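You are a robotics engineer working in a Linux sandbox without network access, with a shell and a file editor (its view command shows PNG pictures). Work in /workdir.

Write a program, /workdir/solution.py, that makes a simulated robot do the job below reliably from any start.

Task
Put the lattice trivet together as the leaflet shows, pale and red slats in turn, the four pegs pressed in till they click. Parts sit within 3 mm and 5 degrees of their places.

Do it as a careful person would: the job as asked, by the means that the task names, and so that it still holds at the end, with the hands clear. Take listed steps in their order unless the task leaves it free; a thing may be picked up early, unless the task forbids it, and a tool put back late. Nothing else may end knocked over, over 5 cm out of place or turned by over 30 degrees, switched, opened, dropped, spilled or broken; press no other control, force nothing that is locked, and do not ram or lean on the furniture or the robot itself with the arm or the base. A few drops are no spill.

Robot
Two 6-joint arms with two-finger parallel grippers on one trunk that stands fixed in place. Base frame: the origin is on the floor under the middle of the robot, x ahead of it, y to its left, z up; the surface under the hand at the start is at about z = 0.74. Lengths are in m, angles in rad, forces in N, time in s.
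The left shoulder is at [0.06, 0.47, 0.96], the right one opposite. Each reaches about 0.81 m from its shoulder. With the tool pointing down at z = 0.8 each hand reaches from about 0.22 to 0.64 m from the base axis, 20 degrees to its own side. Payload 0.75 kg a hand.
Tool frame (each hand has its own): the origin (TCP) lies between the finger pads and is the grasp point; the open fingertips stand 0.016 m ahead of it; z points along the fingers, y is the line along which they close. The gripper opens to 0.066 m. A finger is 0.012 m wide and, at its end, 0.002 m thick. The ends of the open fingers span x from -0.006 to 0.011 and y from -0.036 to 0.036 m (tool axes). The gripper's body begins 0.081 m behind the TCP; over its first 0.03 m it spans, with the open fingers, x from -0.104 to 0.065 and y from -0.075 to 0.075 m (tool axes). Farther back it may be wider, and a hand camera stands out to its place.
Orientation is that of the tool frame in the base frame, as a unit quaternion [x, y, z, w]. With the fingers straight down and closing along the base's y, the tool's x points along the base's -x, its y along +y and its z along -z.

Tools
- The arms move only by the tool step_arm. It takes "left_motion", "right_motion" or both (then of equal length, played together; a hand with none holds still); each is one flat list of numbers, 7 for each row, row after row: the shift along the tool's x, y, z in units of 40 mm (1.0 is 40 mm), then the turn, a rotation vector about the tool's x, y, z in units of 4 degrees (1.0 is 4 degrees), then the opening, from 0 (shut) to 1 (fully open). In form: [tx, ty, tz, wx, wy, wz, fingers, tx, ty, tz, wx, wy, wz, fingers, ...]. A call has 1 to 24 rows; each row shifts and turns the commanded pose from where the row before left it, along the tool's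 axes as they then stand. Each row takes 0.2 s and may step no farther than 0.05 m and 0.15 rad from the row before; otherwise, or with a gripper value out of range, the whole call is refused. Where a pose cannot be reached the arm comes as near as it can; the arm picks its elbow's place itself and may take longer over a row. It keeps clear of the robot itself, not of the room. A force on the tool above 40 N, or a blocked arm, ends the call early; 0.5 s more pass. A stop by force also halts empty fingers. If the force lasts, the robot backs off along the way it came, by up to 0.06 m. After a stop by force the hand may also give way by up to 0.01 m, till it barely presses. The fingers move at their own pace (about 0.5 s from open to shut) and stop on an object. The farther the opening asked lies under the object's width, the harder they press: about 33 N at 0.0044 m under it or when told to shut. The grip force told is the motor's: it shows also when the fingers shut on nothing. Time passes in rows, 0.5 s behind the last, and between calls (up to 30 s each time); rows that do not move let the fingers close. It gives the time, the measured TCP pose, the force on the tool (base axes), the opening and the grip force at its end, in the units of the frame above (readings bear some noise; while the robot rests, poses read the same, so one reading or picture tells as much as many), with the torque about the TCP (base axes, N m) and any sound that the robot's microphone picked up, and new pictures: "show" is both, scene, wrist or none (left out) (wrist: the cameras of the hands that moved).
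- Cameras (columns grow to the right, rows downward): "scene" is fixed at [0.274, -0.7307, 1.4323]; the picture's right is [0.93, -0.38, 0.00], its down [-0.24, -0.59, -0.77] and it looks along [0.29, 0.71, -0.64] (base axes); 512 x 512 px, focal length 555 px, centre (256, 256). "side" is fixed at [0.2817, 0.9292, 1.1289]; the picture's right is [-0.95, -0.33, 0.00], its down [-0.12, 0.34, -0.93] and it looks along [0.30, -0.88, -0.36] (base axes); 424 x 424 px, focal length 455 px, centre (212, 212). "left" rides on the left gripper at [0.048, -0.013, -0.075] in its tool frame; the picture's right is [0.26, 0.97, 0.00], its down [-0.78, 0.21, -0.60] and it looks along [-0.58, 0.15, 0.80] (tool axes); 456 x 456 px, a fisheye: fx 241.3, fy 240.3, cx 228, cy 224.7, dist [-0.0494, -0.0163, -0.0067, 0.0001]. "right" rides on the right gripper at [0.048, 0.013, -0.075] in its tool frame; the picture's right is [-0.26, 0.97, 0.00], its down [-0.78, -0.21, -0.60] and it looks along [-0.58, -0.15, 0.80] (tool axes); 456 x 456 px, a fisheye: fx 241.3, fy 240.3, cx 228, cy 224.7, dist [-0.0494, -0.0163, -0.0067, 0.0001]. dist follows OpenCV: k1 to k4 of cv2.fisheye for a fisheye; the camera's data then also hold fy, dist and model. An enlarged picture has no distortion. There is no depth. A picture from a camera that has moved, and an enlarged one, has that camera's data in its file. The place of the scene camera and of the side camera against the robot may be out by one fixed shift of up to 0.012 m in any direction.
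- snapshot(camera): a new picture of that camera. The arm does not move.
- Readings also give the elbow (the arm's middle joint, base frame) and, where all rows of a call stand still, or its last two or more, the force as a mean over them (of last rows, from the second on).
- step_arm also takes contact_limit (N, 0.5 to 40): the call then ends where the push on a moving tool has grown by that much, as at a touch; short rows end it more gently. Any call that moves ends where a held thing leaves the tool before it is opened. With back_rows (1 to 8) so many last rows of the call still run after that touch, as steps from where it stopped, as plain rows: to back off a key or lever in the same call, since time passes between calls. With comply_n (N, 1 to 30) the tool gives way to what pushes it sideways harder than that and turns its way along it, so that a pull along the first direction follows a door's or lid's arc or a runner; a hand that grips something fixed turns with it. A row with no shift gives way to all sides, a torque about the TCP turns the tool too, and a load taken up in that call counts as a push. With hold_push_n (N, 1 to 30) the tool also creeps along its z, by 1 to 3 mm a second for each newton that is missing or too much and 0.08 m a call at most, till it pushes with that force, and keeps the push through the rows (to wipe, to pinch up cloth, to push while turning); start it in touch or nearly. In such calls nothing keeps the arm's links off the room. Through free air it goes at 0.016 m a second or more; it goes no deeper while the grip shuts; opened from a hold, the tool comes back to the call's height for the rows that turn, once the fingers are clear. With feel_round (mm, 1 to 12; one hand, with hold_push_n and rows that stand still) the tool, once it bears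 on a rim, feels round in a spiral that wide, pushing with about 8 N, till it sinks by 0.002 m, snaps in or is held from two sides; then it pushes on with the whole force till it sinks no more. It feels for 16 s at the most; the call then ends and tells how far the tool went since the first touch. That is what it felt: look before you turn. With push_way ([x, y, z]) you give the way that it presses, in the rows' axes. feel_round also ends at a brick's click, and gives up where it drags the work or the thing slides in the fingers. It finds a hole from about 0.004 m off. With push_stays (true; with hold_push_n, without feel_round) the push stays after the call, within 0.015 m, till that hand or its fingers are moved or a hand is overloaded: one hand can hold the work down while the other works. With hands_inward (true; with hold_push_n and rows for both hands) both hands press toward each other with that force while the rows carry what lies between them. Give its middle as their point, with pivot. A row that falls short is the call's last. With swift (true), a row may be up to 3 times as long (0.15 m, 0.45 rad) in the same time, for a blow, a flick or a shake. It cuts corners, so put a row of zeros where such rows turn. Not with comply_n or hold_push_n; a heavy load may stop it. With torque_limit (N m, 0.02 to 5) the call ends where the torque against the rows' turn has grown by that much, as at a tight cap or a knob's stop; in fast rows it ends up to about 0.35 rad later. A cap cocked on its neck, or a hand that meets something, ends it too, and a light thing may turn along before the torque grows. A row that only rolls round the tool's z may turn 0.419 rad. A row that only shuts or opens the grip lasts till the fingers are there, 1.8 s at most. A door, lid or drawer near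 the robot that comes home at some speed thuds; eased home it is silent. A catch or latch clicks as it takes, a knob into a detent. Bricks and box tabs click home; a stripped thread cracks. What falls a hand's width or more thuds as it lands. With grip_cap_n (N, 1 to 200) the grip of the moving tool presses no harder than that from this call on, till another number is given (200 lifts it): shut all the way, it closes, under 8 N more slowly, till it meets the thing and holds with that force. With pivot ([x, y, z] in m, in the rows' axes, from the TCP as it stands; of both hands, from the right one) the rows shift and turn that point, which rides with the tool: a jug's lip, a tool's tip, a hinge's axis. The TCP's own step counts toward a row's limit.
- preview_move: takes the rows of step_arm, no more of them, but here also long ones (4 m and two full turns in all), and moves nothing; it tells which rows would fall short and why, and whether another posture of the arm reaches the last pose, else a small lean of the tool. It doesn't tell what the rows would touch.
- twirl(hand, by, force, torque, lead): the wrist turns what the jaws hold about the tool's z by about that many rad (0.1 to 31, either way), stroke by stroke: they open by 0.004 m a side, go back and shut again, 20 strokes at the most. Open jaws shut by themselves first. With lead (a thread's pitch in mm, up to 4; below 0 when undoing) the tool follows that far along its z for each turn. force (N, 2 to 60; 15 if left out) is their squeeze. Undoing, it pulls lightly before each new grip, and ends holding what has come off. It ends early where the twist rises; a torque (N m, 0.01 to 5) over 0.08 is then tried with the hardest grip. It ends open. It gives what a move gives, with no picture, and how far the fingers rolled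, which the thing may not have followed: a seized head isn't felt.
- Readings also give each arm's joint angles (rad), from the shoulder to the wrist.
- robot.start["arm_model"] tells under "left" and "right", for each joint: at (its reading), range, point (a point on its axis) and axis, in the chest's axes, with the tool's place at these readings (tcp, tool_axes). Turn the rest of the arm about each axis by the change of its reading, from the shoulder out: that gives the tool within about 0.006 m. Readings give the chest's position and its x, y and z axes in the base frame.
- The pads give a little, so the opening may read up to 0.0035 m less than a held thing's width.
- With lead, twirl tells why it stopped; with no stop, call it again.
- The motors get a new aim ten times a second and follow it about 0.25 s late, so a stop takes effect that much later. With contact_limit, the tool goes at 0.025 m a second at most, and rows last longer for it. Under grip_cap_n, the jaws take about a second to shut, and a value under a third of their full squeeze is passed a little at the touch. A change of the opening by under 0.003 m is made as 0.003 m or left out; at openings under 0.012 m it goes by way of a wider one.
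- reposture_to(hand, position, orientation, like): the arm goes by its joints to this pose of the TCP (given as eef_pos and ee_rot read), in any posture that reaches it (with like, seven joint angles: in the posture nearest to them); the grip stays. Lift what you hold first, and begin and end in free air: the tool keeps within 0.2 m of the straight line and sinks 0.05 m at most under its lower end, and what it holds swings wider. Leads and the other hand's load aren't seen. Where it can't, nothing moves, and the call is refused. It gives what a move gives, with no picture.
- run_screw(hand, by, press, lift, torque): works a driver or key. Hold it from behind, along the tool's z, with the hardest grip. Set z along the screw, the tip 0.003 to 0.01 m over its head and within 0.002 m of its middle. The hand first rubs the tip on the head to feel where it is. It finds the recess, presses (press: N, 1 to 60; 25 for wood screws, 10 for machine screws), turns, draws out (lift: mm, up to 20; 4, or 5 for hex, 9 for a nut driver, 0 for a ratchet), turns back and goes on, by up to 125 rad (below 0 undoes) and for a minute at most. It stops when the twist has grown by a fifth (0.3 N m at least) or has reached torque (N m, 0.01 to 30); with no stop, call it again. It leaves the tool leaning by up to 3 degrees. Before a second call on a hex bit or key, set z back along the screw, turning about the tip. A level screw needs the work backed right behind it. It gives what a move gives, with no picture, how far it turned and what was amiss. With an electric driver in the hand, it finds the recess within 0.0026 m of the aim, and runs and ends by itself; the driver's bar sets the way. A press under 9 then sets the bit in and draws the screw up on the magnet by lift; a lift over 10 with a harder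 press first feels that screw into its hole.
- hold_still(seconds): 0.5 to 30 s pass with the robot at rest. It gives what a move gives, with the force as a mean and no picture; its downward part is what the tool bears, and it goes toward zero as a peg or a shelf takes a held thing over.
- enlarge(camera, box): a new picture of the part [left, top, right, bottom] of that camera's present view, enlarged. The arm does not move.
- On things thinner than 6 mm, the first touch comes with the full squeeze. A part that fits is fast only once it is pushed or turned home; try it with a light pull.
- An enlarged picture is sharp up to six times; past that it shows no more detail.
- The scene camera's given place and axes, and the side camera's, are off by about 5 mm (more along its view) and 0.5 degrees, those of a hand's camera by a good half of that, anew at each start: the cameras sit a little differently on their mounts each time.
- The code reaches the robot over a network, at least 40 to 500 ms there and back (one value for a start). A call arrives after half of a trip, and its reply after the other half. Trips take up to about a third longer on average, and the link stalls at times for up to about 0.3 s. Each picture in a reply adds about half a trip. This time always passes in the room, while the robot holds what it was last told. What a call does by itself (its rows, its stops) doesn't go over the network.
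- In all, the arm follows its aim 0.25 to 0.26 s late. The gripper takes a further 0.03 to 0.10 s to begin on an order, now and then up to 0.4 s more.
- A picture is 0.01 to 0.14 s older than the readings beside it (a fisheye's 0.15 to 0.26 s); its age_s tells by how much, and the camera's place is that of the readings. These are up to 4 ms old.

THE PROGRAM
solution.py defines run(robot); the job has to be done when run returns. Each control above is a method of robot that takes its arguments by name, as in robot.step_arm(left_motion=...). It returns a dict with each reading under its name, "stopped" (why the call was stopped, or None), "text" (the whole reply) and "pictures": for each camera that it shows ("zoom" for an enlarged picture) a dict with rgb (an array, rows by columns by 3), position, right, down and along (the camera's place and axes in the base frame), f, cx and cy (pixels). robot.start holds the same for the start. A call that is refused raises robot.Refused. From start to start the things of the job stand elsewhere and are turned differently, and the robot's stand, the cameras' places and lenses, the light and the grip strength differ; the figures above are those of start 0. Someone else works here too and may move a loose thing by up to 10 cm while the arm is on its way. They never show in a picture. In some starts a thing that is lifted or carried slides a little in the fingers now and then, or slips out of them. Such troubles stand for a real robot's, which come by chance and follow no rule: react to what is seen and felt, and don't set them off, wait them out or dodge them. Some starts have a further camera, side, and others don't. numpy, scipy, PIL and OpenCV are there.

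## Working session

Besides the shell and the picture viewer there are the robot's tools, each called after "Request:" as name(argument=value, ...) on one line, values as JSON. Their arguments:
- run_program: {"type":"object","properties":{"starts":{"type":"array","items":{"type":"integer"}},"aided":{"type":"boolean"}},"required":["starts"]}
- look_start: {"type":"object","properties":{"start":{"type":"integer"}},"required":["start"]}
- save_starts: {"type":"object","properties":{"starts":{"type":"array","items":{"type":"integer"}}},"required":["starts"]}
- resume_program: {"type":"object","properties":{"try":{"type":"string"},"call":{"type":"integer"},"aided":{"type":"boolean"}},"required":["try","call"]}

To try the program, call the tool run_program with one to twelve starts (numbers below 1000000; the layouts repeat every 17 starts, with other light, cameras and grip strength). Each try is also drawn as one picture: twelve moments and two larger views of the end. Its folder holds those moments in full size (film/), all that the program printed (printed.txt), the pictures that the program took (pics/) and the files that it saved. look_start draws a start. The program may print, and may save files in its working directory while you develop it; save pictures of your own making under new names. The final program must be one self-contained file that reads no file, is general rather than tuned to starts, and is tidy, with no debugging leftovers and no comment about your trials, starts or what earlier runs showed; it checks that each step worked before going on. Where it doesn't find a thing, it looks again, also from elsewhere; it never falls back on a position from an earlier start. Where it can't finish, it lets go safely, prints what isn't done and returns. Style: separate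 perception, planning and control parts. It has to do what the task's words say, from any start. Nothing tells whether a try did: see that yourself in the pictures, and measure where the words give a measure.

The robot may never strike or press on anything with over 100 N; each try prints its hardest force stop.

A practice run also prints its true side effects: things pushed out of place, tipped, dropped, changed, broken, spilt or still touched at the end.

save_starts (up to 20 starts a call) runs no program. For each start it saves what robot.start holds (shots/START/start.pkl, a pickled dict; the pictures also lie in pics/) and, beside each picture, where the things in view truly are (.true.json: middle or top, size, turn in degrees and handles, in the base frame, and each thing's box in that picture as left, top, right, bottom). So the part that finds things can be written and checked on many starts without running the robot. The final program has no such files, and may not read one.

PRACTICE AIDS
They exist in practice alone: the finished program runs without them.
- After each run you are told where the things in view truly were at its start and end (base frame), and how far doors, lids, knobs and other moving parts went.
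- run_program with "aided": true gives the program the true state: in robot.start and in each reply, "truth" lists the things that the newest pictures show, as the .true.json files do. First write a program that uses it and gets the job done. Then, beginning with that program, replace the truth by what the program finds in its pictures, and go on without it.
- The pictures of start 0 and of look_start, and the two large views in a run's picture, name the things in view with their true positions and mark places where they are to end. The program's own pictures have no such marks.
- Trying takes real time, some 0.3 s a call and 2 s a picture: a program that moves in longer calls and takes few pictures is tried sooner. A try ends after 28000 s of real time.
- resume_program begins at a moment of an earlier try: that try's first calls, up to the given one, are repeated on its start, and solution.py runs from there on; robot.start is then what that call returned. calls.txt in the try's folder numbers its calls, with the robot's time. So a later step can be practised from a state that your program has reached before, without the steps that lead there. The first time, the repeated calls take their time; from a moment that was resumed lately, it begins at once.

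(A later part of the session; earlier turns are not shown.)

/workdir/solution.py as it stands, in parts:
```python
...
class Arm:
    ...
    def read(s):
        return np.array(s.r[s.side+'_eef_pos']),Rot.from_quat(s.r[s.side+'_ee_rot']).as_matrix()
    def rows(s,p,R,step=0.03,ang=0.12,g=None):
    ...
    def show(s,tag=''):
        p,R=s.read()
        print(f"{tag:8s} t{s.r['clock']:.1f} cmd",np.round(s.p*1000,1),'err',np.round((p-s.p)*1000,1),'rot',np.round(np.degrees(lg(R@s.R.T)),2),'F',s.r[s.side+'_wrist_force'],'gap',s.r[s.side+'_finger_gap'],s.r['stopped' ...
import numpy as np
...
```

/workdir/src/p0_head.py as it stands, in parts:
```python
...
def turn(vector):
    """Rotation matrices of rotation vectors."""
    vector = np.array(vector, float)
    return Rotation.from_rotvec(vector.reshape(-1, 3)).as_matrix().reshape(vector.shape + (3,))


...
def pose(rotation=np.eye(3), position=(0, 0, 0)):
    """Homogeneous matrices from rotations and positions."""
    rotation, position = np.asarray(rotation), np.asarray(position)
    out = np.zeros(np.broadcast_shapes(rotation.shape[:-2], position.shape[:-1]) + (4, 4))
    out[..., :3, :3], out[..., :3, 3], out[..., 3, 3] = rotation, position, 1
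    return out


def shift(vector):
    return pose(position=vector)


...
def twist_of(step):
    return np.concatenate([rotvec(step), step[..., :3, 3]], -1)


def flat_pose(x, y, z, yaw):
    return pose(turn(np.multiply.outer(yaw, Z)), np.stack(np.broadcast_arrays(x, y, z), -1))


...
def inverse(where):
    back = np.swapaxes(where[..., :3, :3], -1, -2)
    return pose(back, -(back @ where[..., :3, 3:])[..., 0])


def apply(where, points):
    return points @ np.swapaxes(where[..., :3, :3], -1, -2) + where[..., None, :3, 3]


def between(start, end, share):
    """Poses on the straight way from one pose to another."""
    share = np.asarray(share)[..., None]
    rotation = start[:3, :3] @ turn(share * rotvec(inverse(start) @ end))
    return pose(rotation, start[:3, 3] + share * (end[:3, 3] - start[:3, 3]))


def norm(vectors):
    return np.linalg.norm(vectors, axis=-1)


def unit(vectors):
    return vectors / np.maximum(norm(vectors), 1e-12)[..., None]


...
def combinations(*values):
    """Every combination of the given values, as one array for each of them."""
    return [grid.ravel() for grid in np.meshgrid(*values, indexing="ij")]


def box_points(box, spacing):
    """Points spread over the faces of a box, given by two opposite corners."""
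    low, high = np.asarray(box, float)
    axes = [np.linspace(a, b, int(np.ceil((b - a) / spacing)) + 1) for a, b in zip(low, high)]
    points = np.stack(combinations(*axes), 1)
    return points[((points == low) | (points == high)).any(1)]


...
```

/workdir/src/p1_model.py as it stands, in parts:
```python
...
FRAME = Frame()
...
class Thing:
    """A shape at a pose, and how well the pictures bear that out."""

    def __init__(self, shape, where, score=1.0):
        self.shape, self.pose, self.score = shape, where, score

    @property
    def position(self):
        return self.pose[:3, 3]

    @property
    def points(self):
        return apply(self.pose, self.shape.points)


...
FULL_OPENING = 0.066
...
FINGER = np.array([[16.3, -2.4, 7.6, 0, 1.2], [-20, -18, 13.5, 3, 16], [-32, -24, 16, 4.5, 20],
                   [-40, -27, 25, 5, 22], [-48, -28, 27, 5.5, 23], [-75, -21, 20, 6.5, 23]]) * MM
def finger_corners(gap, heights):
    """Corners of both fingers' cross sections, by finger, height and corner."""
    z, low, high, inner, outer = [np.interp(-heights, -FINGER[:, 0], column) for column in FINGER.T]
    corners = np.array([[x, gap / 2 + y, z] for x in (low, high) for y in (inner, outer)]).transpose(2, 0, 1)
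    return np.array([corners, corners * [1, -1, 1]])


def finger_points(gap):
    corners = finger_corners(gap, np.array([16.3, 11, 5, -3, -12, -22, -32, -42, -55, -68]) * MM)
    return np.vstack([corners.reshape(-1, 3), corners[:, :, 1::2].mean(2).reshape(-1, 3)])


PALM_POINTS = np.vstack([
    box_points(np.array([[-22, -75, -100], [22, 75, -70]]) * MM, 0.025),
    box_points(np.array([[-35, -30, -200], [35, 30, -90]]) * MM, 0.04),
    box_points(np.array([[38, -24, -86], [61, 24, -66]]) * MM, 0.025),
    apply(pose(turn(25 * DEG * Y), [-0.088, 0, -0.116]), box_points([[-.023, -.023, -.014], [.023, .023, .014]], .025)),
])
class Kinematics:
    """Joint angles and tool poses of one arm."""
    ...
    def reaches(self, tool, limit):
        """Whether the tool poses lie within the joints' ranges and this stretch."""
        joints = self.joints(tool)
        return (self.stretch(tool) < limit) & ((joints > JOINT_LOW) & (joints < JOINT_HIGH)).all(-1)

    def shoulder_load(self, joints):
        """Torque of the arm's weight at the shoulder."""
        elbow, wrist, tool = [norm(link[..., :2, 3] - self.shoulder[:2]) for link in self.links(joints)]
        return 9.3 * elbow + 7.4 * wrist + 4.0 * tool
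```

```bash
cd /workdir/src && sed -i 's/return 9.3 \* elbow + 7.4 \* wrist + 4.0 \* tool/return 8.8 * elbow + 7.0 * wrist + 3.8 * tool/' p1_model.py && cat > p2_picture.py <<'E'
# =============================================================================
# Perception: pictures
# =============================================================================

def camera_pose(data):
    axes = np.array([data["right"], data["down"], data["along"]]).T
    return pose(Rotation.from_matrix(axes).as_matrix(), data["position"])


class Lens:
    """Maps between points in a camera's frame and its pixels."""

    def __init__(self, data):
        self.size = data["rgb"].shape[0]
        self.focal = np.array([data["f"], data.get("fy", data["f"])])
        self.centre = np.array([data["cx"], data["cy"]])
        self.distortion = np.r_[1, data["dist"]] if data.get("model") == "fisheye" else None

    def project(self, points):
        if self.distortion is None:
            scale = 1 / np.maximum(points[..., 2], 1e-4)
        else:
            radius = norm(points[..., :2]) + 1e-12
            angle = np.minimum(np.arctan2(radius, points[..., 2]), 1.3)
            scale = angle * np.polyval(self.distortion[::-1], angle ** 2) / radius
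        return points[..., :2] * scale[..., None] * self.focal + self.centre

    def open_pixels(self, mount, gap, margin):
        """The pixels that show more than the fingers and the rim of the lens."""
        mask = np.zeros((self.size, self.size), np.uint8)
        if self.distortion is None:
            mask[:] = 1
        else:
            cv2.circle(mask, tuple(int(c) for c in self.centre), int(0.97 * self.focal[0]), 1, -1)
            mask[int(self.centre[1] + 0.7 * self.focal[1]):] = 0
        heights = np.sort(np.r_[FINGER[:, 0], -0.005, -0.06])
        corners = apply(inverse(mount), finger_corners(gap, heights).reshape(-1, 3)).reshape(2, -1, 4, 3)
        for finger in corners:
            for a, b in zip(finger, finger[1:]):
                ends = np.vstack([a, b])
                pixels = self.project((ends[:, None] + ends[None]).reshape(-1, 3) / 2)
                cv2.fillConvexPoly(mask, cv2.convexHull(np.clip(pixels, -5000, 5000).astype(np.int32)), 0)
        mask[[0, -1]] = mask[:, [0, -1]] = 0
        return cv2.distanceTransform(mask, cv2.DIST_L2, 3) > margin


def sample(image, pixels, interpolation=cv2.INTER_LINEAR):
    """An image's values at pixel positions; zero outside of it."""
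    pixels = np.asarray(pixels - 0.5, np.float32)
    return cv2.remap(image, pixels if pixels.ndim == 3 else pixels[None], None, interpolation).reshape(
        pixels.shape[:-1] + image.shape[2:])


E
cat > p5_arm.py <<'E'
# =============================================================================
# Control: one arm
# =============================================================================

class Arm:
    """Moves one arm to true poses, making up for its joints' offsets, sag and friction."""

    FRICTION = np.array([2.5, 8.3, 7.3, 2.0, 3.5, 3.3]) * 1e-3
    ROW_SHIFT, ROW_TURN, MOST_ROWS = 0.04, 4 * DEG, 24

    def __init__(self, robot, side):
        self.robot, self.side = robot, side
        self.kinematics = Kinematics(side)
        self.reply = robot.start
        self.lens = Lens(robot.start["pictures"][side])
        self.nominal_mount = inverse(self.read_tool) @ camera_pose(robot.start["pictures"][side])
        self.mount = self.nominal_mount
        self.offsets = np.zeros(6)
        self.command = self.read_joints
        self.ways = np.zeros(6)
        self.trims = np.zeros((2, 6))
        self.opening = 1.0
        self.load = None

    @property
    def read_tool(self):
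        rotation = Rotation.from_quat(self.reply[self.side + "_ee_rot"]).as_matrix()
        return pose(rotation, self.reply[self.side + "_eef_pos"])

    @property
    def read_joints(self):
        return self.kinematics.joints(self.read_tool)

    @property
    def joints(self):
        return self.read_joints + self.offsets

    @property
    def tool(self):
        return self.kinematics.tool(self.joints)

    @property
    def gap(self):
        return self.reply[self.side + "_finger_gap"]

    @property
    def force(self):
        return np.array(self.reply[self.side + "_wrist_force"])

    def lead(self, joints, ways):
        """How far the command has to be ahead of joints that move in these ways."""
        load = self.kinematics.shoulder_load(joints)
        sag = np.array([0, 0.001 + 0.003 * load, 0.006, 0, 0, 0])
        friction = self.FRICTION + [0, 0.0017 * load, 0, 0, 0, 0]
        return ways * friction - sag + np.where(ways > 0, self.trims[1], self.trims[0])

    def reposture(self, joints):
        """Goes by the joints to a posture in free air; this also makes the command known."""
        self.command = joints - self.offsets
        goal = self.kinematics.tool(self.command)
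        self.reply = self.robot.reposture_to(
            hand=self.side, position=goal[:3, 3].tolist(),
            orientation=Rotation.from_matrix(goal[:3, :3]).as_quat().tolist(),
            like=np.insert(self.command, 2, 0).tolist())
        self.ways = np.zeros(6)

    def send(self, commands, still=1, **options):
        """Plays joint commands as rows; tells whether they ran to their end."""
        poses = self.kinematics.tool(np.array([self.command] + list(commands) + list(commands[-1:]) * still))
        steps = twist_of(inverse(poses[:-1]) @ poses[1:])
        rows = np.c_[steps[:, 3:] / self.ROW_SHIFT, steps[:, :3] / self.ROW_TURN, np.full(len(steps), self.opening)]
        self.command = commands[-1]
        for first in range(0, len(rows), self.MOST_ROWS):
            motion = rows[first:first + self.MOST_ROWS].ravel().tolist()
            self.reply = self.robot.step_arm(**{self.side + "_motion": motion}, **options)
            if self.reply["stopped"]:
                self.command, self.ways = self.read_joints, np.zeros(6)
                return False
        return True

    def follow(self, path, pace=0.04, free=True, **options):
        """Moves through true joint postures, by at most pace a row."""
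        joints, command, commands = self.joints, self.command, []
        lead, moved = self.command - self.read_joints, np.zeros(6, bool)
        for goal in path:
            change = goal - joints
            moving = np.abs(change) > 3e-4
            ways = np.where(moving, np.sign(change), self.ways)
            anew = (ways != self.ways) | (np.abs(change) > 0.03)
            lead = np.where(anew, self.lead(goal, ways), lead)
            joints = np.where(moving, goal, joints)
            target = joints - self.offsets + lead
            tools = self.kinematics.tool(np.linspace(command, target, 9))
            steps = twist_of(inverse(tools[:-1]) @ tools[1:])
            count = 8 * max(norm(steps[:, 3:]).max() / pace, norm(steps[:, :3]).max() / 0.135)
            commands += list(np.linspace(command, target, int(count) + 2)[1:])
            command, self.ways, moved = target, ways, moved | moving
        done = self.send(commands, **options)
        if done and free:
            miss = self.command - self.read_joints - self.lead(self.joints, self.ways)
            self.trims[(self.ways > 0).astype(int), np.arange(6)] += 0.4 * moved * np.clip(miss, -0.01, 0.01)
        return done

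    def line(self, goal, pace=0.02, **options):
        """Moves the tool straight to a pose."""
        step = twist_of(inverse(self.tool) @ goal)
        count = int(max(norm(step[3:]) / pace, norm(step[:3]) / 0.1)) + 1
        tools = between(self.tool, goal, np.arange(1, count + 1) / count)
        return self.follow(self.kinematics.joints(tools), **options)

    def settle(self, goal, tolerance=0.7 * MM, lever=0.04, tries=4):
        """Corrects the tool's pose till it, and points a lever away, are within tolerance."""
        for _ in range(tries):
            error = twist_of(inverse(self.tool) @ goal)
            if norm(error[3:]) + lever * norm(error[:3]) < tolerance or not self.line(goal):
                break

    def grip(self, gap, **options):
        """Opens or shuts the fingers towards a gap."""
        self.opening = float(np.clip(gap / FULL_OPENING, 0, 1))
        self.send([self.command], **options)


E
cd /workdir; cat > build.py <<'E'
import sys,glob
parts=sorted(glob.glob('/workdir/src/p*.py'))
def source(): return ''.join(open(f).read() for f in parts)
if __name__=='__main__':
    s=source()
    for f in sys.argv[1:]: s+='\n\n'+open(f).read()
    open('/workdir/solution.py','w').write(s.rstrip('\n')+'\n')
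E
cat > dev/r1.py <<'E'
import pickle
np.set_printoptions(precision=2,suppress=True,linewidth=200)
def plan_view(arm,points,dist,rng=None,want_az=None,want_el=0):
    c=points.mean(0)
    yaw,lean,leandir,sweet=combinations(np.arange(24)*15*DEG,np.array([0,15,30,45])*DEG,np.arange(8)*45*DEG,np.array([5,20,35])*DEG)
    R=turn(lean[:,None]*np.c_[np.sin(leandir),-np.cos(leandir),0*lean])@turn(yaw[:,None]*Z)@np.diag([-1.,1,-1])
    d=np.c_[-np.sin(sweet),0*sweet,np.cos(sweet)]
    T=pose(R,c-(R@(arm.mount[:3,3]+dist*d)[...,None])[...,0])
    ok=arm.kinematics.reaches(T,0.58); T=T[ok]
    if not len(T): return None
    body=apply(T,np.vstack([PALM_POINTS,finger_points(.066)]))
    ok=(body[...,2].min(1)>0.81)&~((body[...,0]>0.67+0.3*(body[...,2]-.74))&(np.abs(body[...,1])<0.3)).any(1)
    T=T[ok]
    if not len(T): return None
    cam=T@arm.mount; free=arm.lens.open_pixels(arm.mount,.066,6).astype(np.uint8)
    vis=sample(free,arm.lens.project(apply(inverse(cam),points)),cv2.INTER_NEAREST).mean(1)
    look=unit(cam[:,:3,3]-c); want=Z if want_az is None else np.array([np.sin(want_el)*np.cos(want_az),np.sin(want_el)*np.sin(want_az),np.cos(want_el)])
    q=arm.kinematics.joints(T)
    cost=4*(1-vis)+np.arccos(np.clip(look@want,-1,1))+0.03*np.abs(q-arm.joints).sum(1)+.1*np.abs(q[:,3])
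    if rng is not None: cost+=0.6*rng.random(len(cost))
    return q[np.argmin(cost)]
def goto(arm,q,**kw):
    a=arm.joints; lift=np.array([0,.2,0,0,0,0])
    body=apply(arm.kinematics.tool(np.linspace(a,q,12)),np.vstack([PALM_POINTS,finger_points(.066)]))
    arm.follow([q] if body[...,2].min()>0.805 else [a-lift,q-lift,q],still=2,**kw)
def park(arm):
    s=arm.kinematics.sign
    return arm.kinematics.joints(pose(turn(-s*0.25*Z)@np.diag([-1.,1,-1]),[0.34,-s*0.54,1.0]))
def run(robot):
    arms=[Arm(robot,s) for s in('left','right')]; log=[]; rng=np.random.default_rng(0)
    truth={}
    def note(r):
        for t in r.get('truth',[]): truth[(t['name'],tuple(np.round(t['centre'],2)))]=t
    note(robot.start)
    for a in arms: a.reposture(park(a))
    def shot(a,tag,q):
        if q is None: print('no view',tag); return
        goto(a,q,show='wrist'); note(a.reply)
        log.append(dict(tag=tag,side=a.side,want=q,r={k:v for k,v in a.reply.items() if k not in('pictures','text','truth')},pic=a.reply['pictures'][a.side]))
    for a in arms:
        s=-a.kinematics.sign
        for x,y in((.42,.42),(.68,.40),(.60,.14),(.40,.14)):
            shot(a,'survey',plan_view(a,apply(shift([x,s*y,.75]),box_points([[-.12,-.14,0],[.12,.14,0]],.04)),0.28))
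        f=[t for t in truth.values() if t['name']=='trivet frame'][0]
        F=flat_pose(*f['centre'][:2],.765,f['yaw']*DEG)
        for k in range(7):
            shot(a,'frame',plan_view(a,apply(F,FRAME.edges[::12,:3]),[.17,.25,.2,.28][k%4],rng,k*2.4,30*DEG))
        for t in list(truth.values()):
            if 'board' in t['name'] or 'frame' in t['name'] or s*t['centre'][1]<0: continue
            if t['name']=='brass peg' or t['tilt'] or rng.random()<0.4:
                L=max(t['size']); yaw=t['yaw']*DEG+(np.pi/2 if t['name']=='end bar' else 0)
                P=apply(flat_pose(*t['centre'],yaw),box_points([[-L/2,-.02,0],[L/2,.02,0]],.02))
                shot(a,'close '+t['name'],plan_view(a,P,0.17))
        goto(a,park(a))
    pickle.dump(dict(log=log,truth=list(truth.values()),mount={a.side:a.nominal_mount for a in arms},trims=[a.trims for a in arms]),open('log.pkl','wb'))
    print(len(log),[np.round(a.trims*1000,1).tolist() for a in arms])
E
python3 build.py dev/r1.py; python3 - <<'E'
import sys,pickle,time; sys.path.insert(0,'/workdir')
from solution import *
class R: start=pickle.load(open('/workdir/shots/0/start.pkl','rb'))
for s in('left','right'):
  a=Arm(R,s); print(park(a))
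  for x,y in((.42,.42),(.68,.40),(.60,.14),(.40,.14)):
    t=time.time(); q=plan_view(a,apply(shift([x,-a.kinematics.sign*y,.75]),box_points([[-.12,-.14,0],[.12,.14,0]],.04)),0.28); print(q,(a.kinematics.tool(q)@a.mount)[:3,3],time.time()-t)
E
```

```text
[-0.24 -0.21  2.   -0.    1.35  0.01]
[ 0.26  0.45  1.35 -0.13  1.57 -0.24] [0.45 0.38 1.03] 0.0443727970123291
[-0.01  0.62  1.07  0.19  1.27  2.57] [0.65 0.44 1.03] 0.0075380802154541016
[0.51 0.56 1.17 0.08 1.16 2.85] [0.57 0.17 1.03] 0.007096767425537109
[ 0.72  0.48  1.23 -0.    1.42  0.46] [0.38 0.15 1.03] 0.015047550201416016
[-0.24 -0.21  2.    0.    1.35  0.01]
[ 0.26  0.45  1.35 -0.13  1.57 -0.24] [ 0.45 -0.38  1.03] 0.018743038177490234
[-0.01  0.62  1.07  0.19  1.27  2.57] [ 0.65 -0.44  1.03] 0.007437467575073242
[0.51 0.56 1.17 0.08 1.16 2.85] [ 0.57 -0.17  1.03] 0.006971120834350586
[ 0.75  0.52  1.18  0.    1.45 -0.04] [ 0.38 -0.16  1.03] 0.013740777969360352
```

Request:
run_program(starts=[0,3], aided=true)

```text
start 0: the program crashed; ended at 68 s after 22 calls; force stops 0; side effects: none; picture: runs/009_start0/film.png
truly, at the start (base frame, m): trivet frame middle [0.514, 0.015, 0.752], turned -166.0 degrees; long dark runner middle [0.535, 0.201, 0.76], turned 0.0 degrees; long dark runner middle [0.523, 0.256, 0.76], turned 177.0 degrees; long dark runner middle [0.535, 0.289, 0.76], turned 0.0 degrees; pale slat middle [0.409, -0.301, 0.763], turned -88.0 degrees; red slat middle [0.547, -0.296, 0.763], turned -88.0 degrees; pale slat middle [0.727, -0.32, 0.746], turned -90.0 degrees; red slat middle [0.61, -0.308, 0.763], turned 91.0 degrees; pale slat middle [0.501, -0.298, 0.763], turned -88.0 degrees; end bar middle [0.55, 0.339, 0.756], turned -90.0 degrees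; end bar middle [0.654, -0.292, 0.756], turned 2.0 degrees; brass peg middle [0.396, 0.437, 0.747], turned 60.0 degrees; brass peg middle [0.52, 0.395, 0.77], turned 90.0 degrees; brass peg middle [0.736, 0.424, 0.747], turned 30.0 degrees; brass peg middle [0.676, 0.434, 0.747], turned 0.0 degrees; runner board middle [0.55, 0.297, 0.759], turned -90.0 degrees
truly, at the end (base frame, m): trivet frame middle [0.514, 0.015, 0.752], turned -166.0 degrees; long dark runner middle [0.535, 0.201, 0.76], turned 0.0 degrees; long dark runner middle [0.523, 0.256, 0.76], turned 177.0 degrees; long dark runner middle [0.535, 0.289, 0.76], turned 0.0 degrees; pale slat middle [0.409, -0.301, 0.763], turned -88.0 degrees; red slat middle [0.547, -0.296, 0.763], turned -88.0 degrees; pale slat middle [0.727, -0.32, 0.746], turned -90.0 degrees; red slat middle [0.61, -0.308, 0.763], turned 91.0 degrees; pale slat middle [0.501, -0.298, 0.763], turned -88.0 degrees; end bar middle [0.55, 0.339, 0.756], turned -90.0 degrees; end bar middle [0.654, -0.292, 0.756], turned 2.0 degrees; brass peg middle [0.396, 0.437, 0.747], turned 60.0 degrees; brass peg middle [0.52, 0.395, 0.77], turned 90.0 degrees; brass peg middle [0.736, 0.424, 0.747], turned 30.0 degrees; brass peg middle [0.676, 0.434, 0.747], turned 0.0 degrees; napkin middle [0.689, 0.55, 0.757], its own corners [[0.663, 0.52, 0.741], [0.611, 0.565, 0.755], [0.656, 0.655, 0.741], [0.78, 0.483, 0.741]], 30% lying open
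Traceback (most recent call last):
  File "solution.py", line 620, in run
    if t['name']=='brass peg' or t['tilt'] or rng.random()<0.4:
                                 ~^^^^^^^^
KeyError: 'tilt'

start 3: the program crashed; ended at 76 s after 22 calls; force stops 0; side effects: none; picture: runs/009_start3/film.png
truly, at the start (base frame, m): trivet frame middle [0.556, 0.058, 0.752], turned -177.0 degrees; long dark runner middle [0.417, 0.2, 0.76], turned 174.0 degrees; long dark runner middle [0.527, 0.242, 0.76], turned -2.0 degrees; long dark runner middle [0.528, 0.286, 0.76], turned -2.0 degrees; pale slat middle [0.376, -0.302, 0.761], turned -68.0 degrees; red slat middle [0.403, -0.159, 0.746], turned 179.0 degrees; pale slat middle [0.577, -0.396, 0.763], turned -4.0 degrees; red slat middle [0.694, -0.263, 0.763], turned 14.0 degrees; pale slat middle [0.507, -0.297, 0.763], turned -90.0 degrees; end bar middle [0.545, 0.335, 0.756], turned -92.0 degrees; end bar middle [0.704, -0.33, 0.756], turned 84.0 degrees; brass peg middle [0.376, 0.376, 0.753], turned 168.0 degrees; brass peg middle [0.517, 0.392, 0.77], turned 88.0 degrees; brass peg middle [0.641, 0.422, 0.752], turned 96.0 degrees; brass peg middle [0.736, 0.39, 0.747], turned 32.0 degrees; runner board middle [0.543, 0.293, 0.759], turned -92.0 degrees
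truly, at the end (base frame, m): trivet frame middle [0.556, 0.058, 0.752], turned -177.0 degrees; long dark runner middle [0.417, 0.2, 0.76], turned 174.0 degrees; long dark runner middle [0.527, 0.242, 0.76], turned -2.0 degrees; long dark runner middle [0.528, 0.286, 0.76], turned -2.0 degrees; pale slat middle [0.376, -0.302, 0.761], turned -68.0 degrees; red slat middle [0.403, -0.159, 0.746], turned 179.0 degrees; pale slat middle [0.577, -0.396, 0.763], turned -4.0 degrees; red slat middle [0.694, -0.263, 0.763], turned 14.0 degrees; pale slat middle [0.507, -0.297, 0.763], turned -90.0 degrees; end bar middle [0.545, 0.335, 0.756], turned -92.0 degrees; end bar middle [0.704, -0.33, 0.756], turned 84.0 degrees; brass peg middle [0.376, 0.376, 0.753], turned 168.0 degrees; brass peg middle [0.517, 0.392, 0.77], turned 88.0 degrees; brass peg middle [0.641, 0.422, 0.752], turned 96.0 degrees; brass peg middle [0.736, 0.39, 0.747], turned 32.0 degrees; napkin middle [0.689, 0.55, 0.757], its own corners [[0.663, 0.52, 0.741], [0.611, 0.565, 0.755], [0.656, 0.655, 0.741], [0.78, 0.483, 0.741]], 30% lying open
Traceback (most recent call last):
  File "solution.py", line 620, in run
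    if t['name']=='brass peg' or t['tilt'] or rng.random()<0.4:
                                 ~^^^^^^^^
KeyError: 'tilt'
```

```bash
ls /workdir/runs
```

```text
002_start0
003_start0
004_start0
005_start0
005_start9
006_start0
007_start0
008_start0
009_start0
009_start3
```

```bash
cd /workdir; sed -i "s/if 'board' in t\['name'\] or 'frame' in t\['name'\] or/if 'tilt' not in t or 'board' in t['name'] or 'frame' in t['name'] or/; s/truth\[(t\['name'\],tuple(np.round(t\['centre'\],2)))\]=t/truth[(t['name'],tuple(np.round(t['centre'],3)))]=t/" dev/r1.py; python3 build.py dev/r1.py
```

```text
(no output)
```

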